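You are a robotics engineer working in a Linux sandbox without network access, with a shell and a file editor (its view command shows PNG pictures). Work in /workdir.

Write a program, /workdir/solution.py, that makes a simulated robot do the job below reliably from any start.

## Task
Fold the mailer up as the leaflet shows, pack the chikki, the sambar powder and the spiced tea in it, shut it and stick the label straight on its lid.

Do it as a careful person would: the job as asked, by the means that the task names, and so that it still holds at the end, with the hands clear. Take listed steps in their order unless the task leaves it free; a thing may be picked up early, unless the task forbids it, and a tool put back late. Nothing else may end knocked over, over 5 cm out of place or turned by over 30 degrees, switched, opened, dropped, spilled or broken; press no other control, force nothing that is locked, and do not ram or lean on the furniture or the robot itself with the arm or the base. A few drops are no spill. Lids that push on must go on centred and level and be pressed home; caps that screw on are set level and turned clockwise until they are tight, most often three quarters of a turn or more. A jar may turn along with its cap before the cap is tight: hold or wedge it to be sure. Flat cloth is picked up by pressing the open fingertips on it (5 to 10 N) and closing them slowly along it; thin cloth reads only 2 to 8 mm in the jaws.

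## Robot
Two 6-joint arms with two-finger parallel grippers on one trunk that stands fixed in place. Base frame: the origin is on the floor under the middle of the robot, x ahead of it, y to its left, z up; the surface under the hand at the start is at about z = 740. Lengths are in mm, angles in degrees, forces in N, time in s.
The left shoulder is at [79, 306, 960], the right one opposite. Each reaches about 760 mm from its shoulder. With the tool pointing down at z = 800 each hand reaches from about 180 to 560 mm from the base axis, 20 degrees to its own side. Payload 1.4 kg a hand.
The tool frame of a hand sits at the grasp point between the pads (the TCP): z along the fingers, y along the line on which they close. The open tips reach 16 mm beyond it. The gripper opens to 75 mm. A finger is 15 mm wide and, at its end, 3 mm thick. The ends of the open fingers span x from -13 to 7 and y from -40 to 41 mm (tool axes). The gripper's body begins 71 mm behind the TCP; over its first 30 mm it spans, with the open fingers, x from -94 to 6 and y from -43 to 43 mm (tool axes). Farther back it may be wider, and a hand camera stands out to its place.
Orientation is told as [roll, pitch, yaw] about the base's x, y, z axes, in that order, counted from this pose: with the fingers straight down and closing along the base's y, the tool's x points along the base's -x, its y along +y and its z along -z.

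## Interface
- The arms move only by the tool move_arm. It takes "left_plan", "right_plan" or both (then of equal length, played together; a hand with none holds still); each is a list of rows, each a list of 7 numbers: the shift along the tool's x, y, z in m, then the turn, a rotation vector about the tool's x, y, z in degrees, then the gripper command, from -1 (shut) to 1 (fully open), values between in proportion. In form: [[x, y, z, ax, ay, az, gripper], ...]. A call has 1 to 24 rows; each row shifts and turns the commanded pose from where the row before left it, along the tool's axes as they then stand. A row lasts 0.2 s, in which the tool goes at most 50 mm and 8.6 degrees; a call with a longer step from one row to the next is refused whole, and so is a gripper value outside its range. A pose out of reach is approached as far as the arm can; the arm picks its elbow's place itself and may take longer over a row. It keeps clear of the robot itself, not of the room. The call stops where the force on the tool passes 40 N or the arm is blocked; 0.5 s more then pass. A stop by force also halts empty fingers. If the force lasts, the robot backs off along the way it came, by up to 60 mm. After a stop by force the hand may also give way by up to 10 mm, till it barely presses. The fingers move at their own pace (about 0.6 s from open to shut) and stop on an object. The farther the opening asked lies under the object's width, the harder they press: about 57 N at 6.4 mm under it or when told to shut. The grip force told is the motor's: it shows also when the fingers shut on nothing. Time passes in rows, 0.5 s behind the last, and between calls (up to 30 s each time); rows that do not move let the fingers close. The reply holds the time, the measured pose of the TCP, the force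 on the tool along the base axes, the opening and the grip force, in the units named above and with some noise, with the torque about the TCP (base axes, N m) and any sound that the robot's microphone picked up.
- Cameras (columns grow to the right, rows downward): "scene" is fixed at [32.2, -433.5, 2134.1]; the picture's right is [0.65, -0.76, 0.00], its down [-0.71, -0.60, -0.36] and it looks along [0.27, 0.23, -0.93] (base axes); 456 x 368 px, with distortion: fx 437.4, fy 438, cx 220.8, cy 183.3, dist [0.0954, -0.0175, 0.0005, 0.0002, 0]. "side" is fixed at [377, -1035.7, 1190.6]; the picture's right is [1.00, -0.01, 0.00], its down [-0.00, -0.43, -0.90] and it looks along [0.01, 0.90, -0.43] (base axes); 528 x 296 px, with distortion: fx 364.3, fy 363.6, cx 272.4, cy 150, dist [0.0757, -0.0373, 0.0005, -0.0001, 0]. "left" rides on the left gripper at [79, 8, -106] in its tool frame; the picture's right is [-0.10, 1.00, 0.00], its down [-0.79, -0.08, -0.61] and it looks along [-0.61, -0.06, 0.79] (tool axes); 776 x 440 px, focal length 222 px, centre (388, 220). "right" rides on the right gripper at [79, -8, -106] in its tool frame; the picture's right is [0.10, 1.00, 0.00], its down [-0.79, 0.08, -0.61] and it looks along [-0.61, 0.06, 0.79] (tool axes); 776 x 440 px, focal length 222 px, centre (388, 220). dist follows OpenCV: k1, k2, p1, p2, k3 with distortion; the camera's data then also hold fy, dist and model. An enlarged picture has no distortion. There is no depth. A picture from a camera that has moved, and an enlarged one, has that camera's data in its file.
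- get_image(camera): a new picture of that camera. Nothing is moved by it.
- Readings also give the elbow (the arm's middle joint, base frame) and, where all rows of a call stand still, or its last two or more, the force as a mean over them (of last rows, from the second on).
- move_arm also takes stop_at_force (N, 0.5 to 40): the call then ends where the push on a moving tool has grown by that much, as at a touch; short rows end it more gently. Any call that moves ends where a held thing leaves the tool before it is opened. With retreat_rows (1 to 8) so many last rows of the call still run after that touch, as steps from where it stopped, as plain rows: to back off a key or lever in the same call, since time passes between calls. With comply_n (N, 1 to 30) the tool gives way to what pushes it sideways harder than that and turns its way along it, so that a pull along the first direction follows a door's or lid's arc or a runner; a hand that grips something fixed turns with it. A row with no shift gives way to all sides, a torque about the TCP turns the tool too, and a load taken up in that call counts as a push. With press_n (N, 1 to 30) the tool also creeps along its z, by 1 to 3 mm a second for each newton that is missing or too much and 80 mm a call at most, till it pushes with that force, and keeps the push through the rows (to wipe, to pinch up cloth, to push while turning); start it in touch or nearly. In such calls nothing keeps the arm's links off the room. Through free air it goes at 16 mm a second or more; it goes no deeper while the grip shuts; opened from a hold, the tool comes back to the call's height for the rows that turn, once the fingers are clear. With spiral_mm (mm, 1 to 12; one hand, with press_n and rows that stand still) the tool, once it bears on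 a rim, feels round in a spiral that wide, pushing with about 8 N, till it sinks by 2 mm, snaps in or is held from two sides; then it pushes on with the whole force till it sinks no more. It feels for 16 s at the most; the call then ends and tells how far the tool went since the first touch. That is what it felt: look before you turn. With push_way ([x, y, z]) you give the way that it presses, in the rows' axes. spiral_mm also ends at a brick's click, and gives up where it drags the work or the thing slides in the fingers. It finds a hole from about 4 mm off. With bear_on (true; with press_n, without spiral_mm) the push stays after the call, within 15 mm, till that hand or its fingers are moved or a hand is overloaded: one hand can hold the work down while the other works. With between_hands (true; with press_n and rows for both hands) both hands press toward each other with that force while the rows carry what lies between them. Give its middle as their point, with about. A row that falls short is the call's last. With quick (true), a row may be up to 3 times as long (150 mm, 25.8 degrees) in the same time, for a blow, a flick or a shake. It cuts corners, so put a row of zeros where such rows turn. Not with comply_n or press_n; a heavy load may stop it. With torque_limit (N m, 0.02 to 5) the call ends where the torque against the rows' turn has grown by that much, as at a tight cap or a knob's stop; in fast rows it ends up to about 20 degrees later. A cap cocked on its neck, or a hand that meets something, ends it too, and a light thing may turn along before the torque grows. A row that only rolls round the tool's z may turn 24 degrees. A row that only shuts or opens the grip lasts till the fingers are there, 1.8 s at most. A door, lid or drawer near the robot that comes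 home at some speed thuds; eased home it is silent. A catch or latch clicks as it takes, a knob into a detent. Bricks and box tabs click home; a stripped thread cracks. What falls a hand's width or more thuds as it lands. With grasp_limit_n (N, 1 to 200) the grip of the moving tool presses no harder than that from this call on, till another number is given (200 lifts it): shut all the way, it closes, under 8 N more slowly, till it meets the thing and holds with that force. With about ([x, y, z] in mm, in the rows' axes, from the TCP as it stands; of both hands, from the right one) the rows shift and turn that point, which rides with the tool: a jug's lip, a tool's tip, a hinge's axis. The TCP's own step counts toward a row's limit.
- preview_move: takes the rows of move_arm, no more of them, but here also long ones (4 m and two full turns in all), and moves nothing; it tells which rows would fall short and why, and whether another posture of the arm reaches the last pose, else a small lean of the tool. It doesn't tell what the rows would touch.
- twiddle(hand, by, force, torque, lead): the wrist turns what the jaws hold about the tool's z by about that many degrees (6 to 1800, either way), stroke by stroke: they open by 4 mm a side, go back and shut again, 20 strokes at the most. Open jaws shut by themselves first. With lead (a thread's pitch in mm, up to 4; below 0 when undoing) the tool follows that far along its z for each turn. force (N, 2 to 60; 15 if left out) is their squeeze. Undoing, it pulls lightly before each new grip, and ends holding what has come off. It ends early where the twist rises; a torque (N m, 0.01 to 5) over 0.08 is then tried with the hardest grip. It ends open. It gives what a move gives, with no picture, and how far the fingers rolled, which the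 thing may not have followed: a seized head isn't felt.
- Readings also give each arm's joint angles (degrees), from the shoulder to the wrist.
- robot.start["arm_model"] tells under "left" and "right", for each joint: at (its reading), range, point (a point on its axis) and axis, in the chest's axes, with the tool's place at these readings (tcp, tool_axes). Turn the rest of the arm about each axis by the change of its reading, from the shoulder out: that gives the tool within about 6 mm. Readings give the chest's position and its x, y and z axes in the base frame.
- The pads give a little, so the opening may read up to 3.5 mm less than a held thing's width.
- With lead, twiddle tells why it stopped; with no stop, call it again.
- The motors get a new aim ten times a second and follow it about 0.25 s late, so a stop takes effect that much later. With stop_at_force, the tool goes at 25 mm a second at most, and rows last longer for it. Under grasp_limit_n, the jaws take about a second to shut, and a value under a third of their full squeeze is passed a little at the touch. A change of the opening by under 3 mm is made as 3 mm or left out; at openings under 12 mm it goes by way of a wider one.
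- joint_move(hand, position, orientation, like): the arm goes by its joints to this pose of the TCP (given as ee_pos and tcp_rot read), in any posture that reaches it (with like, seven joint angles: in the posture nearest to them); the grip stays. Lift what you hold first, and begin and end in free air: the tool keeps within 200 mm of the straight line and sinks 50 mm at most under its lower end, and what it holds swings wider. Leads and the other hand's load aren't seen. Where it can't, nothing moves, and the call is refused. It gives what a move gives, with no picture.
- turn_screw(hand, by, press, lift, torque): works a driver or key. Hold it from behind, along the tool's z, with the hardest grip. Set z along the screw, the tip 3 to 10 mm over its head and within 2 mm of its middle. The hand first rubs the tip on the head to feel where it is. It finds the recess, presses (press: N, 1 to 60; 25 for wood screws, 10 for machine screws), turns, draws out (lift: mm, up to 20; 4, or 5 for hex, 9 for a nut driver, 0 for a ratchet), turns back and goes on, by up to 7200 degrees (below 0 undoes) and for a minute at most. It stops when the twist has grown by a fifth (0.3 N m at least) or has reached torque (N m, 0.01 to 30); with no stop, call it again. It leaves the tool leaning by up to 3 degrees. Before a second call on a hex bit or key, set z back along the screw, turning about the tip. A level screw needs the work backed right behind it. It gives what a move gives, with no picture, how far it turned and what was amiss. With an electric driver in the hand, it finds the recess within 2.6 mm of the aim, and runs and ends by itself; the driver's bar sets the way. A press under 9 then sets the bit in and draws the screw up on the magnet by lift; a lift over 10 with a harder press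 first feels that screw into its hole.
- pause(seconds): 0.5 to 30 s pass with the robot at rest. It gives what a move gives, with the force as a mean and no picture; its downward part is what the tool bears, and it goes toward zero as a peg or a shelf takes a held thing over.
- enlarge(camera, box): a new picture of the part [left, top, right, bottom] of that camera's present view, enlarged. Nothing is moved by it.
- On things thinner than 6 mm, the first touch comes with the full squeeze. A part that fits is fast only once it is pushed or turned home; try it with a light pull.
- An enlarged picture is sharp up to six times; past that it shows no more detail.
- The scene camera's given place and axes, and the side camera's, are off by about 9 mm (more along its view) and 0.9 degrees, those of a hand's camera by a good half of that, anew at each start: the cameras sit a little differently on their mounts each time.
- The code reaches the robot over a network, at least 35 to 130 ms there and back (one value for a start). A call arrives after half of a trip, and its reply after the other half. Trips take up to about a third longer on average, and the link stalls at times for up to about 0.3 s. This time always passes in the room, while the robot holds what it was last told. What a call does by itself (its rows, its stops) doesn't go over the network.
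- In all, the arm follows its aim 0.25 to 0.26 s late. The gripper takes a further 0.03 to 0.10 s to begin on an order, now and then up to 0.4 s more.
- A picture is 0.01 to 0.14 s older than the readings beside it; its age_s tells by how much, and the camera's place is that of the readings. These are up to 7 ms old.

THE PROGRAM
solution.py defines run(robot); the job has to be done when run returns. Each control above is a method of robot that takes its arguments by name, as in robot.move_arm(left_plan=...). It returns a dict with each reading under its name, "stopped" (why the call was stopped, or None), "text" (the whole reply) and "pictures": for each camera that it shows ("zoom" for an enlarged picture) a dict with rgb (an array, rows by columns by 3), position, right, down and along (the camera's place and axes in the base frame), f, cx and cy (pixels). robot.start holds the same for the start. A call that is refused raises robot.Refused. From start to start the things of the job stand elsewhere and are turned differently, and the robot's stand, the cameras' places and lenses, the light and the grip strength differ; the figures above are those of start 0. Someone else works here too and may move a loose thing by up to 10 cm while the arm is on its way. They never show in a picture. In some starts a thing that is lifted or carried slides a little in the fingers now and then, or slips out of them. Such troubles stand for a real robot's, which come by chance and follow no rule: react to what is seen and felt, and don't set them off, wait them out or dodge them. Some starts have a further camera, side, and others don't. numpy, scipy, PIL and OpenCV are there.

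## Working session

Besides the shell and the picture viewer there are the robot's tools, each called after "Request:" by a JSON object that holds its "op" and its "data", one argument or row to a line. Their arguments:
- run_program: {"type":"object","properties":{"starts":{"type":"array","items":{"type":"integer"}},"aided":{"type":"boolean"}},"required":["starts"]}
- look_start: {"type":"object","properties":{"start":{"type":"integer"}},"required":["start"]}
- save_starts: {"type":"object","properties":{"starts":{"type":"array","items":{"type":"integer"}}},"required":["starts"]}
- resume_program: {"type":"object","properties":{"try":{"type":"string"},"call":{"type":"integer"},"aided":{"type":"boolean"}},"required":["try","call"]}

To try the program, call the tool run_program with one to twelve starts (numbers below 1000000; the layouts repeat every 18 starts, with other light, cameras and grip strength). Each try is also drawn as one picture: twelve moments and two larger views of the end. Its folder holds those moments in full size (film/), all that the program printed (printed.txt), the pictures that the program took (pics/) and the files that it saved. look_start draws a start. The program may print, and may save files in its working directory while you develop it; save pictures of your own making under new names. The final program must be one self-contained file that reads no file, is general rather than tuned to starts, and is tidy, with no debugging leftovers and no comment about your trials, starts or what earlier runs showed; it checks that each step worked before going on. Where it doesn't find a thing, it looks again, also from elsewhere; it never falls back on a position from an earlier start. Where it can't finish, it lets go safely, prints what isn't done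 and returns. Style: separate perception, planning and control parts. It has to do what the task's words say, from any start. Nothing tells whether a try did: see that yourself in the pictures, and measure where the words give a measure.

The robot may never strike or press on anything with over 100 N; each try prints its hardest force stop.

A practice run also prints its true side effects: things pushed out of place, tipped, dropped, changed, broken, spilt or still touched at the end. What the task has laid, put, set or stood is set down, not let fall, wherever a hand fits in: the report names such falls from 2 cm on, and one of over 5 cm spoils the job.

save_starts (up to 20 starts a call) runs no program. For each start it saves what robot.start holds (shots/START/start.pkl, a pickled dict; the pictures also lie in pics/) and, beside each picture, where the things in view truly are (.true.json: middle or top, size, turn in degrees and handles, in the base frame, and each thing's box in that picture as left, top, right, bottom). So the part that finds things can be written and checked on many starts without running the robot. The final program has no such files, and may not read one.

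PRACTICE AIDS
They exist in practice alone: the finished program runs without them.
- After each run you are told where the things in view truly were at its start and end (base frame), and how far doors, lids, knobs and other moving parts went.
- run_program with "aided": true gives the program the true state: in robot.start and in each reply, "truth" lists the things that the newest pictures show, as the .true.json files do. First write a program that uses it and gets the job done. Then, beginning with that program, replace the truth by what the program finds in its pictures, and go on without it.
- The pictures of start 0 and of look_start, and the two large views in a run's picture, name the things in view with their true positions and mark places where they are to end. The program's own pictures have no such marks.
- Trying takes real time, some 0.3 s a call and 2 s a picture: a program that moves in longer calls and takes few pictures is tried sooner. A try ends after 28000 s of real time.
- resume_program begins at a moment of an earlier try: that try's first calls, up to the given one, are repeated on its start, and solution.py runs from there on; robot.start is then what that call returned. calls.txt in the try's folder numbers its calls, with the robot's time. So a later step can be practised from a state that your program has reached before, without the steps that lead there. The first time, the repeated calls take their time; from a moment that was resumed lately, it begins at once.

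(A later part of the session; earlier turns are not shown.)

```bash
cd /workdir; cat parts/60_things.py parts/62_walls.py
```

```text
# ============================================================================
# Control: finding things, moving cartons, and bringing the mailer to its place
# ============================================================================

def survey(crew):
    """Finds the mailer and the other things, from further views as long as one is missing."""
    scene, shots, missing = crew.scene, [], ["mailer"]
    for view in VIEWS:
        new = crew.overview(*view)
        if "mailer" in missing and not scene.seek_mailer(new, np.r_[-180:180:4], 350):
            continue
        for shot in new if shots else ():
            scene.fit(shot)
        shots += new
        missing = scene.find_things(shots, CARTONS) if len(shots) > 2 else ["things"]
        if not missing:
            break
    require(not missing, "not found: " + ", ".join(missing))
    for hand in crew.hands:
        calibrate(crew, hand)
    scene.find_things(shots, CARTONS)
    scene.surveyed = True


def calibrate(crew, hand):
    """Looks at the blank from several postures, from which the arm's own errors come out."""
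    foot, shots = hand.linkage.foot * (1, 1, 0), []
    toward = crew.frame[:3, 3] * (1, 1, 0) - foot
    spot = foot + unit(toward) * min(np.linalg.norm(toward), 420) + EZ * crew.frame[2, 3]
    for height, pitch, lean, turn in ((55, 0, 0, 0), (80, 0, -25, -90), (80, -25, 15, -30)):
        rotation = (rot(EZ * (heading(toward) + 45 * hand.sign)) @ rot(EY * pitch) @ rot(EX * lean * hand.sign)
                    @ rot(EZ * turn * hand.sign))
        crew.swing(hand, crew.local(Aim(spot + EZ * height, rotation @ FINGERS_DOWN, 75)))
        crew.scene.look(hand)
        shots.append(crew.scene.shot)
    crew.scene.learn_fingertips(hand, shots)
    crew.park(hand)


def seek_carton(crew, name):
    """Finds a carton that has been dropped or moved."""
    for view in VIEWS:
        if crew.scene.find_carton([shot.colours() for shot in crew.overview(*view)], name, tumbled=True):
            return
    raise Unfinished(f"finding the {name}")


def seek_feeder(crew):
    scene = crew.scene
    for view in VIEWS:
        frame, share = scene.ground.feeder([shot.colours() for shot in crew.overview(*view)])
        if share > 0.35:
            scene.feeder = frame
            return


def plan_carry(crew, name, choices):
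    """How to take a carton to the first of some choices that there is room for, or else to the one with most.

    A choice is a function that gives, for a hand, the poses in the mailer's frame where it may set the carton down.
    """
    block, found = crew.scene.cartons[name], []
    for targets in choices:
        ways = [Carry(hand, crew.angles, block.size, crew.local(block.frame), targets(hand)) for hand in crew.hands]
        found.append(best_of(ways, crew.frame, crew.scene.neighbours(name)))
        if found[-1][0] > 0.35:
            break
    ease, carry = max(found, key=first)
    require(ease > -0.5, "no hand reaches it")
    return carry


def spare_targets(crew, name, free):
    """The choice of setting a carton down where the table is free."""
    scene = crew.scene
    return lambda hand: [crew.local(spot) for spot in spare_spots(scene.ground, free, hand, scene.blocks(but=name))]


def pick_up(crew, name, choices):
    scene = crew.scene
    for _ in range(3):
        block, carry = scene.cartons[name], plan_carry(crew, name, choices)
        hand = carry.hand
        crew.release(crew.other(hand))
        crew.make_way(crew.other(hand), carry.sweep(crew.frame))
        crew.swing(hand, carry.take(carry.source, 55).but(gap=75))
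        scene.look(hand)
        if not scene.sharpen_carton(name):
            seek_carton(crew, name)
            require(name in scene.cartons, "it lies in the box already")
        elif remoteness(block.frame, scene.cartons[name].frame) < 40:
            break
    else:
        raise Trouble("it keeps moving")
    source = crew.local(scene.cartons[name].frame)
    crew.go(hand, carry.take(source, 28), gain=0.8)
    crew.go(hand, carry.take(source), gain=0.5, step=15)
    del scene.cartons[name]
    crew.grip(hand, carry.take(source).but(gap=0), block.size[1] - 8, rows=6, grasp_limit_n=28)
    require(hand.gap < block.size[1] + 6, "the fingers aren't on its sides")
    hand.load, crew.carry = carry.load(), carry
    crew.go(hand, *[carry.take(source, up).but(gap=0) for up in (10, 60)])


def set_down(crew):
    carry, hand, in_box = crew.carry, crew.carry.hand, within_box(crew.carry.target)
    crew.swing(hand, carry.put(0, 95 if in_box else 55))
    if in_box:
        crew.look(hand)
        crew.go(hand, carry.put(0, 70), gain=0.8)
    require(hand.gap > carry.size[1] - 8, "it has slipped out")
    crew.go(hand, carry.put(0, 28), gain=0.8, step=20)
    crew.go(hand, carry.put(0), step=8, may_stop=True)
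    hand.load, free = None, crew.here(hand).but(gap=hand.gap + 6)
    crew.go(hand, *[free] * 4, free.backed(18), step=8, may_stop=True)
    crew.go(hand, free.backed(30), free.but(gap=free.gap - 10).backed(60), free.backed(100), grasp_limit_n=200)


def move_carton(crew, name, *choices):
    """Carries a carton to a target, from wherever it is now, and sees where it has come to lie."""
    scene = crew.scene
    try:
        if crew.carry is None:
            if name not in scene.cartons:
                return seek_carton(crew, name)
            pick_up(crew, name, choices)
        hand, target = crew.carry.hand, crew.carry.target
        set_down(crew)
    finally:
        if crew.carry and (crew.carry.hand.load is None or crew.carry.hand.gap < crew.carry.size[1] - 8):
            crew.carry.hand.load = crew.carry = None
    scene.expect({}, 0)
    scene.look(hand)
    if not scene.find_carton([scene.shot.colours()], name, (crew.frame @ target)[:3, 3]):
        seek_carton(crew, name)


def clear_ground(crew, frames, balls):
    """Moves aside the cartons that lie where the mailer is to go, or the arms."""
    scene, ground = crew.scene, crew.scene.ground
    free = needed_ground(ground, frames, crew.angles, np.concatenate([balls, crew.needed]))
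    for name in [name for name in CARTONS if name not in {*scene.packed, *crew.immovable}]:
        def clear():
            block = scene.cartons.get(name)
            cells = block and ground.cell(apply(block.frame, CORNERS * block.size))
            return name in scene.packed or (block is not None and free[tuple(cells.T)].min() > 0)

        crew.ensure(f"moving the {name} aside", clear, lambda: move_carton(crew, name, spare_targets(crew, name, free)),
                    4, lambda: crew.carry is None)
        if not clear():
            crew.immovable.add(name)


def shove(crew, nudges):
    """Both hands push the flat blank along by its notches."""
    move = nudges[0].move
    for each in nudges:
        crew.swing(each.hand, each.aim(0, 16, 50))
    before = crew.frame.copy()
    for hand in crew.hands:
        crew.look(hand)
    require(remoteness(before, crew.frame) < 25, "the mailer has moved")
    for each in nudges:
        crew.go(each.hand, each.aim(0, 16, 10), gain=0.8)
    crew.together({each.hand: [each.aim(0, 16), each.aim(0, 16).pressing(3)] for each in nudges}, step=10)
    parts, ways = np.linspace(0, 1, 2 + int(remoteness(np.eye(4), move) / 10)), {}
    for each in nudges:
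        aims = [each.aim(0, 16)] + [each.aim(part) for part in parts]
        ahead = [unit(b.place - a.place + 1e-6) for a, b in zip(aims, aims[1:])]
        ways[each.hand] = [aim.but(push=1.5 * way - 3 * EZ) for aim, way in zip(aims, ahead + ahead[-1:])]
    try:
        crew.together(ways)
        crew.together({each.hand: [each.aim(1, 0, 2), each.aim(1, 4, 12), each.aim(1, 4, 70)] for each in nudges})
    finally:
        crew.scene.place_mailer(crew.frame @ move, 12, 4)
    for hand in crew.hands:
        crew.look(hand)


def drag(crew, grip, goal):
    """One hand pulls the mailer along by a wall."""
    hand, base = grip.hand, crew.angles["base"]
    crew.engage(grip)
    crew.park(crew.other(hand), np.concatenate([grip.sweep(crew.frame), grip.sweep(goal)]), [goal])
    crew.take_hold(grip, 1)
    aim, move = crew.here(hand).pressing(1), crew.local(goal)
    for parts in (np.linspace(0, 1, 6)[1:], [1]):
        crew.go(hand, *[aim.into(blend(np.eye(4), move, part)) for part in parts], step=15, gain=vec(0.8, 0.8, 0))
    crew.scene.place_mailer(goal, 6, 2)
    crew.release(hand)
    crew.scene.expect({name: crew.before[name] for name in ("base", "front")}, 3 + abs(base) / 4)
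    crew.look(hand)


def bring_nearer(crew):
    """Gets the mailer nearer to its place, in the way that its present shape allows."""
    scene, goal = crew.scene, crew.place
    way = [blend(crew.frame, goal, part) for part in np.linspace(0, 1, 6)]
    if crew.angles["front"] < 60:
        nudges = plan_shove(crew.hands, crew.frame, goal, scene.ground, scene.fixed())
        require(nudges, "there is no way to shove it")
        way += [crew.frame @ blend(np.eye(4), nudges[0].move, part) for part in (0.5, 1)]
        before = crew.frame.copy()
        clear_ground(crew, way, np.concatenate([each.sweep(crew.frame) for each in nudges]))
        require(remoteness(before, crew.frame) < 25, "the mailer has moved")
        shove(crew, nudges)
    else:
        grips = [WallGrip(hand, crew.angles) for hand in crew.hands if rolled(crew.angles, -hand.sign)]
        grips = grips or [Straddle(hand, crew.angles) for hand in crew.hands]
        grip = max(grips, key=lambda each: min(each.choose(frame, scene.fixed()) for frame in (goal, crew.frame)))
        clear_ground(crew, way, grip.sweep(crew.frame))
        drag(crew, grip, goal)


def move_for(crew, steps, bearable):
    """Brings the mailer to where some steps have room, and clears the cartons out of their way."""
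    scene = crew.scene
    crew.place = choose_place(steps, crew.frame.copy(), crew.angles, scene.ground, scene.fixed(), crew.depth, bearable)
    sweeps = [best_of(each, crew.place, scene.fixed())[1].sweep(crew.place) for each in steps]
    crew.needed = np.concatenate(sweeps + [crew.needed] * (len(steps) == 1))
    crew.ensure("bringing the mailer within reach", lambda: remoteness(crew.frame, crew.place) < 22,
                lambda: bring_nearer(crew), 4, lambda: True)
    clear_ground(crew, [crew.frame], crew.needed)


def make_room(crew, *manoeuvres):
    """Of manoeuvres with the same end, the one with most room, once the mailer lies where there is enough."""
    move_for(crew, [manoeuvres], 0.45)
    return best_of(manoeuvres, crew.frame, crew.scene.blocks())[1]


# ============================================================================
# Control: folding the walls
# ============================================================================

def rolled(angles, side):
    return angles["outer", side] > 82 and sum(angles[name] for name in strip(side)) > 255


def seated(side):
    return {**dict(zip(strip(side), (90, 85, 95))), **dict.fromkeys(ears(side), 89.5)}


def sprung(side):
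    """The shape of a rolled side wall whose tabs haven't held."""
    return dict(zip(strip(side) + ears(side), (51, 44, 63, 85, 72)))


def start_panel(crew, name):
    """Bends a flat panel so far that a finger gets at it."""
    lever = crew.engage(make_room(crew, *[Lever(hand, crew.angles, name) for hand in crew.hands]))
    hand, aim, wide, tight, force = lever.hand, lever.aim, lever.span + 8, lever.span - 14, 20
    crew.approach(hand, lambda: aim(0, wide, wide, up=30))
    for squeeze in (14, 15, 17):
        crew.go(hand, aim(0, wide, wide, up=10), gain=vec(0.7, 0.7, 0))
        crew.go(hand, aim(0, wide, wide), aim(0, wide, wide, 6, pinning=0), aim(0, wide, wide, force, pinning=0.6),
                step=4)
        crew.go(hand, *[aim(0, lever.span, tight, force, pinning=0.7, pull=3)] * 6, grasp_limit_n=squeeze)
        if abs(hand.gap - lever.span + 0.5) < 3.5 or squeeze > 16:
            break
        crew.insist(hand, aim(0, lever.span, hand.gap + 4, 6), aim(0, wide, wide, up=4), step=20)
        lever.rest, force = lever.rest + 0.7, force + 2  # the pinning finger has slid, or the other one has stuck
    require(hand.gap > lever.span - 8, "the fingers shut on nothing")
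    span, tilts, hand.trim = hand.gap, np.linspace(0, lever.top, int(lever.top / 3) + 2)[1:], np.zeros(3)
    shares = np.interp(tilts, (30, 45), (1, 0.85))
    way = [aim(tilt, span, tight, force * share, pull=lever.pull * share) for tilt, share in zip(tilts, shares)]
    crew.strain(hand, aim(0, span, tight, force, pinning=0.8, pull=lever.pull), *way)
    crew.wait(lever.hold)
    tilt, free = lever.top / 2 + 4, min(hand.gap + 10, 75)
    crew.go(hand, aim(tilt, span, tight, force, pull=lever.pull / 2), aim(tilt, span, free, 0.7 * force),
            aim(tilt, span, free, 6), step=20, may_stop=True)
    crew.insist(hand, aim(tilt, span, free, up=8), aim(0, span, free, up=60), step=20)
    expected = dict.fromkeys([name] + ["base"] * (name == "back"), 0.3 * (lever.top - 7))
    crew.scene.expect({lever.panel.parent: 0} if name[0] == "inner" else {}, 1, 5)
    unhook = (lambda: free_finger(crew, hand, aim(0, span, free, up=3))) if name == "back" else None
    crew.inspect(hand, expected, 7, crew.short_of(expected), unhook)


def base_holder(crew, hand):
    return Press(hand, crew.angles, [(-hand.sign * x, y, CARD) for x in (10, 40) for y in (-15, 15)], ["table", "base"])


def free_finger(crew, hand, down):
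    """A fingertip wedged in a slit has lifted the blank: it is put down again, and held while that hand leaves."""
    up, holder = crew.here(hand), base_holder(crew, crew.other(hand))
    crew.insist(hand, down, step=15)
    crew.choose(holder, hand.balls())
    crew.take_hold(holder, 12)
    crew.insist(hand, up, step=10)
    crew.release(holder.hand)
    crew.scene.expect({}, 0, 8)


def fold_front(crew):
    hand, angles = crew.right, crew.angles
    holder = Press(crew.left, angles, [(x, 85, CARD) for x in (-20, -50)], ["table"] + NAMES,
                   [stance(180, lean) for lean in (-40, -30, -20)], 75)
    push = crew.engage(make_room(crew, PushOver(hand, angles)), holder)

    def at_edge(drive=0, load=0.0, out=0, up=0):
        return push.aim(angles["front"], min(push.WIDTH * sind(angles["front"]), 22), drive, load, out, up)

    def driving(angle):
        over = np.interp(angle, (50, 90), (min(push.WIDTH * sind(start), 22), 18))
        return push.aim(angle, over, np.interp(angle, (10, 30, 60, 90), (6, 4, 1, 0)))

    crew.approach(hand, lambda: at_edge(out=14, up=40))
    start = angles["front"]
    crew.go(hand, at_edge(out=12, up=10), gain=0.8)
    crew.go(hand, at_edge(out=12), at_edge(out=12).pressing(2), step=5)
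    if start < 40:
        crew.go(hand, at_edge().but(push=(0, 3, -2)), at_edge(5, 0.3), step=4)
    stops = [start] + [angle for angle in (30, 50, 70, 90, 108, 122, 133, 142) if angle > start + 5] + [push.TOP] * 3
    for a, b in zip(stops, stops[1:]):
        crew.go(hand, *map(driving, np.linspace(a, b, 5)[1:]), gain=0.6)
    crew.wait(5)
    crew.ease_off(hand, *[push.aim(90 + (push.TOP - 90) * part, 18, 0, part) for part in np.linspace(1, 0, 5)])
    crew.go(hand, push.aim(80, 18, 0, 0), push.aim(80, 18, 0, 0, up=50))
    crew.scene.expect({("front ear", side): -10 for side in SIDES}, 8)
    expected = {"front": spring_back(push.TOP)}
    crew.inspect(hand, expected, 6, crew.short_of(expected))


def fold_back(crew):
    scene, angles = crew.scene, crew.angles
    lift = make_room(crew, *[LiftBack(hand, angles) for hand in crew.hands])
    hand, bias = lift.hand, 0.0
    crew.engage(lift, Straddle(crew.other(hand), angles), 16)

    def lead(start, end, slant, load=1.0, gain=0.7):
        """Leads the wall to a shape, sees with the other hand's camera how far it falls short, and tells that."""
        nonlocal bias
        aims = [lift.aim(shape, slant, 0, load) for shape in np.linspace(start, end, 5)[1:]]
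        blocked = crew.strain(hand, *aims)
        require(hand.gap > 1, "the wing has slipped out")
        if blocked:
            return 0
        back, lid = (placed(name, lift.shape(*end))[:3, 2] for name in ("back", "lid"))
        twist = turn_of(crew.local(hand.tcp)[:3, :3] @ aims[-1].rotation.T)[0]
        felt = end[0] + np.degrees((crew.miss(hand, aims[-1]) - lid * np.radians(twist) * 48) @ back / 62.7)
        scene.expect_lid(felt + bias, end[0] + end[1] + twist, {lift.wing: end[2], "front": 93, "base": 0})
        if scene.look(crew.other(hand)):
            bias = angles["back"] - felt
        hand.trim = (hand.trim + gain * back * np.radians(end[0] - angles["back"]) * 62.7).clip(-18, 18)
        return end[0] - angles["back"]

    scene.expect({name: angles[name] for name in ("back", "lid")}, 5)
    crew.approach(hand, lambda: lift.ready(55).moved(EZ * 10))
    crew.go(hand, lift.ready(44), gain=0.8)
    crew.go(hand, lift.ready(), gain=0.8)
    now, slant = (angles["back"], angles["lid"], lift.FOLD), lift.variant[0]
    for index, shapes in enumerate(lift.lifts):
        if index:
            crew.wait(2)
            hand.trim *= 0.3
            lead(now, (spring_back(now[0]) + 2, now[1] / 2, lift.FOLD), slant, 0.2, 0)
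            now, hand.trim = (angles["back"] - 2, angles["lid"], lift.FOLD), np.zeros(3)
            slants = np.r_[slant, np.linspace(slant, lift.variant[index], 5), lift.variant[index]]
            crew.go(hand, *[lift.aim(now, each, 14, 0) for each in slants])
        slant = lift.variant[index]
        crew.grip(hand, lift.aim(now, slant, 0, 0), rows=3)
        for shape in shapes:
            short, now = lead(now, shape, slant), shape
    if short > 3:
        lead(now, now, slant)
    crew.wait(5)
    way = np.linspace((*now, 1), (*lift.END, 0), 8)[1:]
    crew.ease_off(hand, *[lift.aim(each[:3], slant, 0, each[3]) for each in way])
    crew.insist(hand, *[lift.aim(lift.END, slant, 34, 0)] * 3, lift.aim(lift.END, slant, 34, 0, 50))
    scene.expect({lift.wing: 10, "front": crew.before["front"]}, 6)
    crew.inspect(hand, {"back": lift.END[0] - 4, "lid": lift.END[1]})


def fold_ear(crew, hand, name):
    side, angles = -hand.sign, crew.angles
    holder = Press(crew.other(hand), angles, [(-side * 140, y, CARD) for y in (-40, 0, 40)], ["table"] + strip(-side))
    fold = crew.engage(make_room(crew, EarFold(hand, angles, name)), holder)
    top = fold.variant[2]

    def bent(angle, gap=0, out=0):
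        return fold.aim(gap, out, fold.shape(angle))

    crew.approach(hand, lambda: fold.ready(26, 50))
    crew.go(hand, fold.ready(26, 35), gain=0.8)
    crew.go(hand, fold.ready(26), gain=0.5, step=20)
    crew.grip(hand, fold.ready(0), rows=3)
    crew.go(hand, *map(bent, np.linspace(fold.start(), top, 22)[1:]), turn=7)
    require(hand.gap > 1, "the ear has slipped out")
    axis = placed(fold.wall, fold.shape(0))[:3, :3] @ PANELS[name].axis
    lag = turn_of(bent(top).rotation @ crew.local(hand.tcp)[:3, :3].T) @ axis
    if np.linalg.norm(crew.miss(hand, bent(top))) < 8:
        crew.go(hand, *[bent(top + lag.clip(0, 6))] * 3)
    crew.wait(4)
    rest = spring_back(top) + 2
    crew.go(hand, *map(bent, np.linspace(top, rest, 9)[1:]), turn=7)
    crew.insist(hand, *[bent(rest, 22)] * 3, bent(rest, 22, 50))
    crew.inspect(hand, {name: rest}, 5)


def side_holder(crew, hand, rolling):
    """How the other hand holds the mailer while this one works on its side wall."""
    other, side, angles = crew.other(hand), -hand.sign, crew.angles
    if rolled(angles, -side):
        return WallGrip(other, angles), 12
    if rolling:
        return EarGrip(other, angles, ("back ear", -side)), 8
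    return base_holder(crew, other), 17


def scoop_up(crew, scoop):
    """Gets a finger under a side strip that lies almost flat, and lifts its end."""
    hand = scoop.hand
    crew.approach(hand, lambda: scoop.under(255, 40))
    low = np.clip(30 * sind(crew.angles["inner", scoop.side]) - 1.5, 2.5, 6)  # half way between table and card
    crew.go(hand, scoop.under(245, 12), gain=0.8)
    crew.go(hand, scoop.under(240, low), gain=0.6)
    deepest, held = scoop.under(218, low), scoop.aim(scoop.shape(*scoop.WAY[0]))
    crew.go(hand, deepest.but(push=-EX * scoop.side), step=6)
    crew.go(hand, *[deepest.toward(held, part) for part in (0.25, 0.5, 0.75)])
    crew.grip(hand, held, rows=3)


def pinch_up(crew, scoop):
    """Takes a side strip whose end stands off the table already."""
    hand = scoop.hand
    crew.approach(hand, lambda: scoop.aim(scoop.now(), 34, 50))
    crew.go(hand, scoop.aim(scoop.now(), 34, 32), gain=0.8)
    crew.go(hand, scoop.aim(scoop.now(), 34), gain=0.5)
    crew.grip(hand, scoop.aim(scoop.now()), rows=3)


def raise_side(crew, hand):
    scoop = crew.engage(make_room(crew, Scoop(hand, crew.angles)), *side_holder(crew, hand, False))

    def way(a, b):
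        return [scoop.aim(scoop.shape(*each)) for each in np.linspace(a, b, 5)[1:]]

    (pinch_up if scoop.aim(scoop.now()).place[2] > 28 else scoop_up)(crew, scoop)
    for a, b in zip(scoop.WAY, scoop.WAY[1:]):
        crew.go(hand, *way(a, b), gain=0.5, step=20)
    require(hand.gap > 1, "the wall has slipped out")
    crew.wait(3)
    crew.go(hand, *way(scoop.WAY[-1], scoop.END), step=20)
    rest = scoop.shape(*scoop.END)
    crew.insist(hand, *[scoop.aim(rest, 25)] * 3, scoop.aim(rest, 25, 45))
    crew.inspect(hand, rest, 7)


def roll_side(crew, hand):
    roll = crew.engage(make_room(crew, Roll(hand, crew.angles)), *side_holder(crew, hand, True))
    crew.approach(hand, lambda: roll.ready(25))
    crew.keep_upright(crew.other(hand))
    crew.go(hand, roll.ready(12), gain=0.8)
    clicks, way = crew.motion.clicks, roll.way()
    crew.doubts[roll.side] = sprung(roll.side)
    for each in way[:-1]:
        gain = 0.5 if each[0] < 110 else vec(0, 0, 0.5 * (each[0] < 140))
        stop = crew.insist(hand, roll.aim(*each), gain=gain, step=10)
        require(not stop, stop)
    shut = roll.aim(*way[-1]).on_point((0, 0, 16)).but(gap=0).pressing(0)
    for up in (4, 9):
        crew.insist(hand, *[shut.moved(EZ * up)] * 4)
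        if hand.gap < 11:
            break
        crew.insist(hand, *[shut.moved(EZ * 9).but(gap=hand.gap + 6)] * 2)  # the tabs have jammed on the base
    require(5 < hand.gap < 11, "the wall isn't between the fingers")
    draw_tabs_in(crew, hand, shut.moved(crew.miss(hand, shut) * (0, 1, 1) - hand.trim * (0, 1, 1)), 7, clicks)
    for squeeze in (None, 9, 12):
        if squeeze:
            crew.attempt("tucking a side wall in", lambda: tuck_side(crew, hand, squeeze, clicks))
        if rolled(crew.angles, roll.side) or crew.motion.clicks > clicks:
            crew.attempt("pressing a side wall home", lambda: seat_side(crew, hand))
        if crew.motion.clicks >= clicks + 2 or not rolled(crew.angles, roll.side):
            break
    if crew.motion.clicks > clicks:
        del crew.doubts[roll.side]
        crew.scene.lock(seated(roll.side))


def draw_tabs_in(crew, hand, shut, squeeze, clicks):
    """The fingers hold the rolled wall lightly and slide down on it, which takes its inner side along."""
    crew.insist(hand, *[shut.pressing(2)] * 6, grasp_limit_n=squeeze)
    if hand.squeeze > squeeze + 9:  # too hard a grip holds the tabs beside their slots
        crew.insist(hand, *[shut.but(gap=hand.gap + 4)] * 2)
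        crew.insist(hand, *[shut.pressing(2)] * 7, grasp_limit_n=squeeze + 1)
    height = crew.miss(hand, shut)[2]
    for force in (8, 13, 17, 21, 25):
        if crew.motion.clicks < clicks + 2 and crew.miss(hand, shut)[2] > height - 6:
            crew.insist(hand, *[shut.pressing(force)] * 2)
    crew.wait(2)
    crew.withdraw(hand, 80)
    crew.inspect(hand, seated(-hand.sign), 4)


def tuck_side(crew, hand, squeeze, clicks):
    """Takes a rolled wall whose tabs stand beside their slots between the fingers again."""
    grip = WallGrip(hand, crew.angles)
    crew.choose(grip, crew.other(hand).balls())
    crew.approach(hand, lambda: grip.aim(32, 50))
    crew.go(hand, grip.aim(32, 32), gain=0.8)
    crew.go(hand, grip.aim(24, -14), gain=0.5, step=20)
    draw_tabs_in(crew, hand, grip.aim(0, -14), squeeze, clicks)


def seat_side(crew, hand):
    """Presses a rolled wall down, so that its tabs click home."""
    side = -hand.sign
    press = Press(hand, crew.angles, [(side * (WALL_X - 1), -10, WALL_TOP)], walls(side))
    crew.choose(press, crew.other(hand).balls())
    crew.take_hold(press, 22)
    crew.release(hand)
    crew.inspect(hand, seated(side), 4)
```

```bash
cd /workdir; cat parts/70_job.py parts/46_layout.py parts/42_aims.py
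```

```text
# ============================================================================
# The job, in the leaflet's order
# ============================================================================

def fold(crew, what, name, wanted, enough, action, *arguments):
    """Repeats an action till a crease stands at the wanted angle."""
    crew.ensure(what, lambda: crew.angles[name] > wanted, lambda: action(crew, *arguments), 3,
                lambda: crew.angles[name] > enough)


def find_everything(crew):
    crew.ensure("finding the things", lambda: crew.scene.surveyed, lambda: survey(crew), 2)


def fold_front_and_back(crew):
    move_for(crew, foresee_front_and_back(*crew.hands), 0.1)
    for side in SIDES:
        fold(crew, "starting a side wall", ("inner", side), 7, 4, start_panel, ("inner", side))
    fold(crew, "starting the front wall", "front", 8, 5, start_panel, "front")
    fold(crew, "folding the front wall", "front", 82.5, 70, fold_front)
    fold(crew, "starting the back wall", "back", 9, 6, start_panel, "back")
    fold(crew, "folding the back wall", "back", 62, 54, fold_back)


def fold_ears(crew):
    move_for(crew, foresee_sides(*crew.hands, crew.angles), 0.3)
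    for hand in (crew.right, crew.left):
        for name in ears(-hand.sign):
            fold(crew, "folding an ear", name, 62, 54, fold_ear, hand, name)


def fold_sides(crew):
    def loose():
        return [hand for hand in (crew.right, crew.left) if not rolled(crew.angles, -hand.sign)]

    def roll():
        hand = loose()[0]
        fold(crew, "raising a side wall", ("outer", -hand.sign), 35, 25, raise_side, hand)
        roll_side(crew, hand)
        if crew.doubts and not loose():
            crew.release(crew.other(hand))
            crew.inspect(crew.other(hand), seated(hand.sign), 4)

    crew.ensure("rolling the side walls", lambda: not loose(), roll, 7)
    if not crew.doubts:
        crew.scene.lock({"base": 0, "front": 89.5, "back": 89.5})


def pack_cartons(crew):
    scene = crew.scene
    crew.depth = 50
    move_for(crew, foresee_lid(*crew.hands, crew.angles), 0.1)
    for name in BERTHS:
        aside = spare_targets(crew, name, needed_ground(scene.ground, [crew.frame], crew.angles, crew.needed))
        crew.ensure(f"packing the {name}", lambda: name in scene.packed,
                    lambda: move_carton(crew, name, lambda hand: berths(name), aside), 10)


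def close_lid(crew):
    fold(crew, "raising the lid", "lid", -10, -20, raise_lid)
    for hand in (crew.right, crew.left):
        fold(crew, "folding a wing", ("wing", -hand.sign), 45, 25, fold_wing, hand)
        fold(crew, "folding a wing on", ("wing", -hand.sign), 85, 80, roll_wing, hand)
    fold(crew, "folding the flap", "flap", 52, 42, fold_flap)
    fold(crew, "shutting the lid", "lid", 83, 80, shut_lid)


def label_lid(crew):
    crew.scene.label_margin = 0
    crew.ensure("sticking the label on", lambda: crew.scene.label is not None, lambda: stick_label(crew), 3)
    skew = wrap(heading(crew.scene.label[:, 0]), 180)
    if abs(skew) > 5:
        raise Unfinished(f"the label is {abs(skew):.0f} degrees askew")


STEPS = {"find the things": find_everything, "fold the front and back walls": fold_front_and_back,
         "fold the ears": fold_ears, "fold the side walls": fold_sides, "pack the cartons": pack_cartons,
         "shut the lid": close_lid, "stick the label straight on the lid": label_lid}


def run(robot):
    crew, left_to_do = Crew(robot), list(STEPS)
    try:
        while left_to_do:
            STEPS[left_to_do[0]](crew)
            left_to_do.pop(0)
    except (Unfinished, robot.Refused) as what:
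        print(f"Failed: {what}. Not done: {'; '.join(left_to_do)}.")
    if crew.carry is not None:
        crew.carry.variant = (*crew.carry.variant[:-1], crew.carry.source)
        crew.attempt("putting a carton back", lambda: set_down(crew))
    crew.stand_clear()


# ============================================================================
# Planning: where on the table the work is done, and how things get there
# ============================================================================

AHEAD = pose((370, 0, 0), rot(EZ * -90))  # square before the robot, where most steps have room
FLAT = dict.fromkeys(NAMES, 0.0)
STARTED = {**FLAT, "front": 13, ("inner", 1): 14, ("inner", -1): 14}
FRONT_UP = {**STARTED, "front": 84, "back": 16, "lid": -16}
WALLS_UP = {**FLAT, **dict.fromkeys(walls(1) + walls(-1) + ["back"], 90)}
LID_UP = {**WALLS_UP, "lid": 3}
WINGS_IN = {**LID_UP, ("wing", 1): 90, ("wing", -1): 90}


def foresee_front_and_back(left, right):
    """The steps that fold these walls, each as the manoeuvres that can do it, with the mailer as it will then be."""
    levers = [[Lever(left, FLAT, name), Lever(right, FLAT, name)]
              for name in ("front", "back", ("inner", 1), ("inner", -1))]
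    return [[LiftBack(left, FRONT_UP), LiftBack(right, FRONT_UP)], [PushOver(right, STARTED)],
            [Straddle(left, FRONT_UP), Straddle(right, FRONT_UP)], *levers]


def foresee_sides(left, right, angles):
    """Likewise the steps that fold the ears and the side walls, from these angles on."""
    found, folded = [], {**angles, **dict.fromkeys(ears(1) + ears(-1), 80)}
    for hand in (left, right):
        side = -hand.sign
        found += [EarFold(hand, dict(angles), name) for name in ears(side)]
        found += [Scoop(hand, folded), Roll(hand, {**folded, **strip_shape(side, 52, 16, 14)})]
    return [[each] for each in found + [EarGrip(left, folded, ("back ear", -1))]]


def foresee_lid(left, right, angles):
    """Likewise the steps that close the lid."""
    found = [Shut(right, {**WINGS_IN, "flap": 66}), LidFold(right, WINGS_IN, "flap")]
    for hand in (left, right):
        wing = "wing", -hand.sign
        found += [WingRoll(hand, {**LID_UP, wing: 62}), LidFold(hand, LID_UP, wing)]
    return [[LidRaise(left, dict(angles)), LidRaise(right, dict(angles))]] + [[each] for each in found]


def rim_points(frame, angles):
    """Points along the edges of the mailer's panels."""
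    frames = (frame @ all_placed(angles))[BLANK.panel[::4]]
    return np.einsum("nij,nj->ni", frames[:, :3, :3], BLANK.points[::4]) + frames[:, :3, 3]


def elbow_room(frame, angles, blocks):
    """How far the mailer is from the nearest block."""
    points = np.maximum(rim_points(frame, angles), (-np.inf, -np.inf, frame[2, 3] + 40))
    return min(block.distance(points).min() for block in blocks)


def remoteness(a, b):
    """About how far the mailer's parts go between two poses."""
    change = difference(a, b)
    return np.hypot(np.linalg.norm(change[:2]), 2.6 * change[5])


def choose_place(steps, frame, angles, ground, blocks, depth, bearable):
    """The pose at which these steps have most room; the present one if that is worse by no more than is bearable.

    depth: how far behind the table's edge the middle of the base is to lie.
    """
    def hardship(candidate, limit=np.inf):
        total = (max(depth - ground.inside(apply(candidate, [(-98, 0, 0), (98, 0, 0)])).min(), 0) / 25) ** 2
        total += (max(15 - elbow_room(candidate, angles, blocks), 0) / 15) ** 2
        total += remoteness(frame, candidate) / 1500 + remoteness(AHEAD, candidate) / 500
        for manoeuvres in steps:
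            if total < limit:
                total += max(1 - best_of(manoeuvres, candidate, blocks)[0], 0) ** 2
        return total

    def placed_at(place):
        return pose((*place[:2], frame[2, 3]), rot(EZ * place[2]))

    best, least = vec(*frame[:2, 3], heading(frame[:, 0])), hardship(frame)
    present = least
    if present < bearable + remoteness(AHEAD, frame) / 1000:
        return frame
    for place in itertools.product((350, 390), (20, -40, 80, 140), (-90, -75)):
        total = hardship(placed_at(place), least)
        if total < least:
            best, least = vec(*place), total
    for size in (30, 30, 15, 15):
        for way in np.vstack([np.diag((1, 1, 0.3)), -np.diag((1, 1, 0.3))]):
            total = hardship(placed_at(best + way * size), least)
            if total < least:
                best, least = best + way * size, total
    return frame if present < least + bearable else placed_at(best)


# Corners in the flat blank's outline: where a fingertip sits in each, and the ways it can push there
NOTCHES = [(vec(s * 156, e * 65.5, 0), np.array([(-s, 0, 0), (0, -e, 0)])) for s in SIDES for e in SIDES]
NOTCHES += [(vec(s * 88.5, 236.5, 0), np.array([(-s, 0, 0), (-0.33 * s, -0.94, 0)])) for s in SIDES]
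NOTCHES += [(vec(s * 112, 126, 0), np.array([(-0.57 * s, 0.82, 0), (-0.08 * s, -1, 0)])) for s in SIDES]
NOTCHES += [(vec(0, -116, 0), np.array([(0.7, 0.7, 0), (-0.7, 0.7, 0)]))]


class Nudge(Manoeuvre):
    """A fingertip in a notch of the flat blank, which it pushes along through a move."""

    touched, working = ["table"] + NAMES, 14

    def __init__(self, hand, notch, move):
        super().__init__(hand, FLAT)
        (self.spot, self.ways), self.move = notch, move

    def variants(self):
        return STANCES

    def cost(self):
        return 1.5 * (1 + self.variant[2, 2])

    def place(self, part, back=0):
        return apply(blend(np.eye(4), self.move, part), self.spot - unit(self.ways.sum(0)) * back)

    def aim(self, part, back=0, up=0):
        return touch(self.place(part, back) + EZ * up, self.variant)

    def stages(self):
        return [(Aim(place + EZ * 4, self.variant, 0, (0, 0, 14)), {}) for place in self.places]

    def tabulate(self):
        self.places = [self.place(0, 16), self.place(0.5), self.place(1)]
        return super().tabulate()


def can_push(notches, move):
    """Whether fingertips in these notches can overcome the blank's friction all through a move."""
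    def wrenches(points, forces):
        return np.c_[forces[:, :2], np.cross(points, forces)[:, 2] / 150]

    pushes = np.vstack([wrenches(spot, ways @ rot(EZ * slip)) for spot, ways in notches for slip in (-6, 6)])
    change = difference(np.eye(4), move)
    for part in (0, 1):
        sliding = change[:3] @ rot(change[3:] * part) + np.cross(np.radians(change[3:]), BLANK.inside)
        forces, missing = nnls(pushes.T, wrenches(BLANK.inside, units(sliding)).mean(0))
        if missing > 0.02 or forces.sum() > 2.5:
            return False
    return True


def plan_shove(hands, frame, goal, ground, blocks):
    """The two hands' parts in the shove that gets the flat blank nearest to a goal; None if there is none."""
    shifts = [(0, 0, 0)] + [vec(cosd(way), sind(way), 0) * far for far in (25, 55) for way in range(0, 360, 45)]
    ends = [shifted(blend(frame, goal, part), shift) for part in (1, 0.75, 0.55, 0.4, 0.25) for shift in shifts]
    wanted = min(elbow_room(frame, FLAT, blocks) - 1, elbow_room(goal, FLAT, blocks) - 1, 10)
    for end in sorted(ends, key=lambda each: remoteness(each, goal)):
        move, way = inverse(frame) @ end, [blend(frame, end, part) for part in (0, 0.25, 0.5, 0.75, 1)]
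        if (abs(heading(move[:, 0])) > 62 or remoteness(end, goal) > 0.9 * remoteness(frame, goal)
                or min(elbow_room(each, FLAT, blocks) for each in way) < wanted):
            continue
        usable = [index for index, (spot, _) in enumerate(NOTCHES)
                  if min(ground.inside(apply(each, spot)) for each in way) > 25]
        pairs = [pair for pair in itertools.permutations(usable, 2) if can_push([NOTCHES[i] for i in pair], move)]
        nudges = {(hand, i): Nudge(hand, NOTCHES[i], move) for pair in pairs for hand, i in zip(hands, pair)}
        eases = {key: nudge.choose(frame, blocks) - nudge.cost() for key, nudge in nudges.items()}
        for pair in sorted(pairs, key=lambda pair: -min(eases[key] for key in zip(hands, pair)))[:4]:
            one, other = (nudges[key] for key in zip(hands, pair))
            if min(one.choose(frame, blocks), other.choose(frame, blocks, one.sweep(frame))) > 0.45:
                return one, other
    return None


def needed_ground(ground, frames, angles, balls):
    """How far each cell of the table is from what the mailer and the arms need of it near the top."""
    taken = np.zeros(ground.bare.shape, np.uint8)
    low = balls[..., 2] - RADII < ground.level + 38
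    spots = [(centre, radius + 10) for centre, radius in zip(balls[low], np.broadcast_to(RADII, low.shape)[low])]
    for frame in frames:
        points = np.vstack([rim_points(frame, angles), apply(frame, BLANK.inside[::3])])
        spots += [(point, 16) for point in points]
    for centre, radius in spots:
        cv2.circle(taken, ground.cell(centre)[::-1].tolist(), int(radius / ground.CELL + 0.5), 1, -1)
    return cv2.distanceTransform(1 - taken, cv2.DIST_L2, 5) * ground.CELL


def spare_spots(ground, free, hand, blocks):
    """Poses for a carton on bare table that isn't needed, where this hand reaches it well."""
    reach = ground.points - hand.linkage.foot * (1, 1, 0)
    room = np.min([free - 12, ground.bare - 12, *(block.distance(ground.points + EZ * 5) - 30 for block in blocks)], 0)
    comfort = (np.abs(np.linalg.norm(reach[..., :2], axis=-1) - 340) + 0.3 * np.abs(reach[..., 1])
               + 20 * np.maximum(50 - room, 0) + 5 * np.maximum(260 - ground.points[..., 0], 0))
    spots = []
    for _ in range(3):
        cell = np.unravel_index(comfort.argmin(), comfort.shape)
        spots += [pose(ground.points[cell] + EZ, rot(EZ * (heading(reach[cell]) + turn))) for turn in (0, 180)]
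        comfort[np.linalg.norm(ground.points - ground.points[cell], axis=-1) < 40] = np.inf
    return spots


# ============================================================================
# Planning: aims for a hand, and manoeuvres made of them
# ============================================================================

class Aim:
    """Where a point of the hand is to be, how the tool is turned, how far it is open and how it pushes there."""

    def __init__(self, place, rotation, gap=0.0, on=(0, 0, 16), push=(0, 0, 0)):
        self.on, self.gap, self.push = np.array(on, float), float(gap), np.array(push, float)
        self.place, self.rotation = np.array(place, float), rotation

    @property
    def tcp(self):
        return pose(self.place - self.rotation @ self.on, self.rotation)

    def but(self, **changes):
        return Aim(**{**vars(self), **changes})

    def moved(self, shift):
        return self.but(place=self.place + shift)

    def on_point(self, on):
        """The same pose of the tool, told by another of its points."""
        return self.but(on=on, place=apply(self.tcp, on))

    def backed(self, distance):
        return self.moved(-self.rotation[:, 2] * distance)

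    def pressing(self, force):
        return self.but(push=-EZ * force)

    def into(self, frame):
        """This aim, given in a frame, in the frame's parent."""
        turn = frame[:3, :3]
        return self.but(place=apply(frame, self.place), rotation=turn @ self.rotation, push=turn @ self.push)

    def toward(self, goal, part):
        start = apply(self.tcp, goal.on)
        return Aim(start + (goal.place - start) * part,
                   self.rotation @ rot(turn_of(self.rotation.T @ goal.rotation) * part),
                   self.gap + (goal.gap - self.gap) * part, goal.on, self.push + (goal.push - self.push) * part)


def stance(camera, lean=0, pitch=0):
    """The tool's rotation with its camera toward a heading, its body leaning to +x and its fingers pitched to +y."""
    return rot(EX * pitch) @ rot(EY * lean) @ rot(EZ * (camera - 180)) @ FINGERS_DOWN


def make_stances(tilts):
    """Rotations of the tool, spread evenly over these tilts from straight down."""
    return [rot(vec(cosd(way), sind(way), 0) * tilt) @ rot(EZ * roll) @ FINGERS_DOWN for tilt in tilts
            for way in np.linspace(0, 360, 1 + int(27 * sind(tilt)), endpoint=False) for roll in range(0, 360, 20)]


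STANCES = make_stances((0, 12, 24, 36, 48))


def touch(place, rotation, way=-EZ, gap=0.0):
    """The aim that puts the fingertips' foremost point along a way at a place."""
    local, balls = way @ rotation, hand_balls(gap)[:8]
    weights = np.exp(balls @ local / 1.5)
    middle = weights @ balls / weights.sum()
    return Aim(place, rotation, gap, middle + local * ((balls @ local).max() + 1.8 - middle @ local))


def pinch(name, spot, way, flip, angles, gap=0.0, out=0.0):
    """Fingers on both faces of a panel, at a spot of the flat blank and pointing along a heading there."""
    pointing = vec(cosd(way), sind(way), 0)
    aim = Aim(vec(*spot, CARD / 2) - pointing * out, tool_axes(pointing, EZ * flip), gap)
    return aim.into(placed(name, angles))


def moment(angle, length):
    """The moment, in N mm, with which a crease of this length resists being bent to an angle."""
    return np.sign(angle) * 2.2 * length * np.radians(min(abs(angle), 0.343 * abs(angle) + 7))


def spring_back(angle):
    """The angle at which a crease comes to rest after being held at this one."""
    return 0.635 * (angle - 10.6)


def between(angles, target, parts):
    """Shapes on the way from some crease angles to a target."""
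    return [{name: angles[name] + (angle - angles[name]) * part for name, angle in target.items()} for part in parts]


class Manoeuvre:
    """What one hand does, in the mailer's frame. It has variants, of which the one with most room is chosen."""

    touched, working = (), 30  # what the fingers may meet, and with how many mm of their ends
    leeway, changes = 60, [{}]  # of a hold: how far the hand draws back from it, and the shapes that it lasts through

    def __init__(self, hand, angles):
        """angles: the mailer's crease angles, which looks may keep up to date."""
        self.hand, self.side, self.angles = hand, -hand.sign, angles
        self.variant = self.table = None

    def variants(self):
        raise NotImplementedError

    def stages(self):
        """Telling moments of the present variant: each an aim, and the crease angles that have changed by then."""
        raise NotImplementedError

    def cost(self):
        """How much of its room the present variant is worth less than the best liked."""
        return 0.0

    def tabulate(self):
        variants, costs, groups = list(self.variants()), [], {}
        for index, self.variant in enumerate(variants):
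            costs.append(self.cost())
            for aim, changes in self.stages():
                groups.setdefault((4 * round(aim.gap / 4), *changes.items()), []).append((index, aim.tcp))
        groups = [(gap, {**self.angles, **dict(changes)}, *map(np.array, zip(*rows)))
                  for (gap, *changes), rows in groups.items()]
        return variants, np.array(costs), groups

    def rate(self, frame, blocks, other_arm=None):
        """The variants, their costs and their eases: 1 is ample, under 0.25 may brush, under 0 is out of reach."""
        self.table = variants, costs, groups = self.table or self.tabulate()
        eases, postures = np.full(len(variants), 1.3), []
        for _, _, indices, tcps in groups:
            q, margin = self.hand.errors.reading_for(frame @ tcps)
            np.minimum.at(eases, indices, (margin - 3) / 11)
            postures.append(q)
        for (gap, angles, indices, _), q in zip(groups, postures):
            hopeful = eases[indices] > min(-0.7, eases.max() - 0.01)
            if hopeful.any():
                room = Room(frame, angles, blocks, other_arm, self.touched)
                found = room.eases(arm_balls(self.hand.errors, q[hopeful], gap), self.working)
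                np.minimum.at(eases, indices[hopeful], np.min(list(found.values()), 0))
        return variants, costs, eases

    def choose(self, frame, blocks, other_arm=None):
        """Takes the best variant and tells its ease."""
        variants, costs, eases = self.rate(frame, blocks, other_arm)
        best = (eases - costs * step(eases, 0, 0.5)).argmax()
        self.variant = variants[best]
        return eases[best]

    def sweep(self, frame):
        """The balls of the arm at each stage."""
        return np.array([self.hand.balls_at(aim.into(frame)) for aim, _ in self.stages()])

    def shapes(self):
        """The first, the middle and the last of the shapes that the mailer goes through."""
        changes = [changes for _, changes in self.stages()]
        return [changes[0], changes[len(changes) // 2], changes[-1]]


def roomiest(hand, aims, rooms):
    """The first of some aims at which an arm has ample room, or else the one at which it has most."""
    return max(aims, key=lambda aim: min(45, *(room.gap(hand.balls_at(aim)) for room in rooms)))


def best_of(manoeuvres, frame, blocks):
    """Of manoeuvres with the same end, the ease of the one with most room, and that one."""
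    return max(((each.choose(frame, blocks) - each.cost() / 2, each) for each in manoeuvres), key=first)
```

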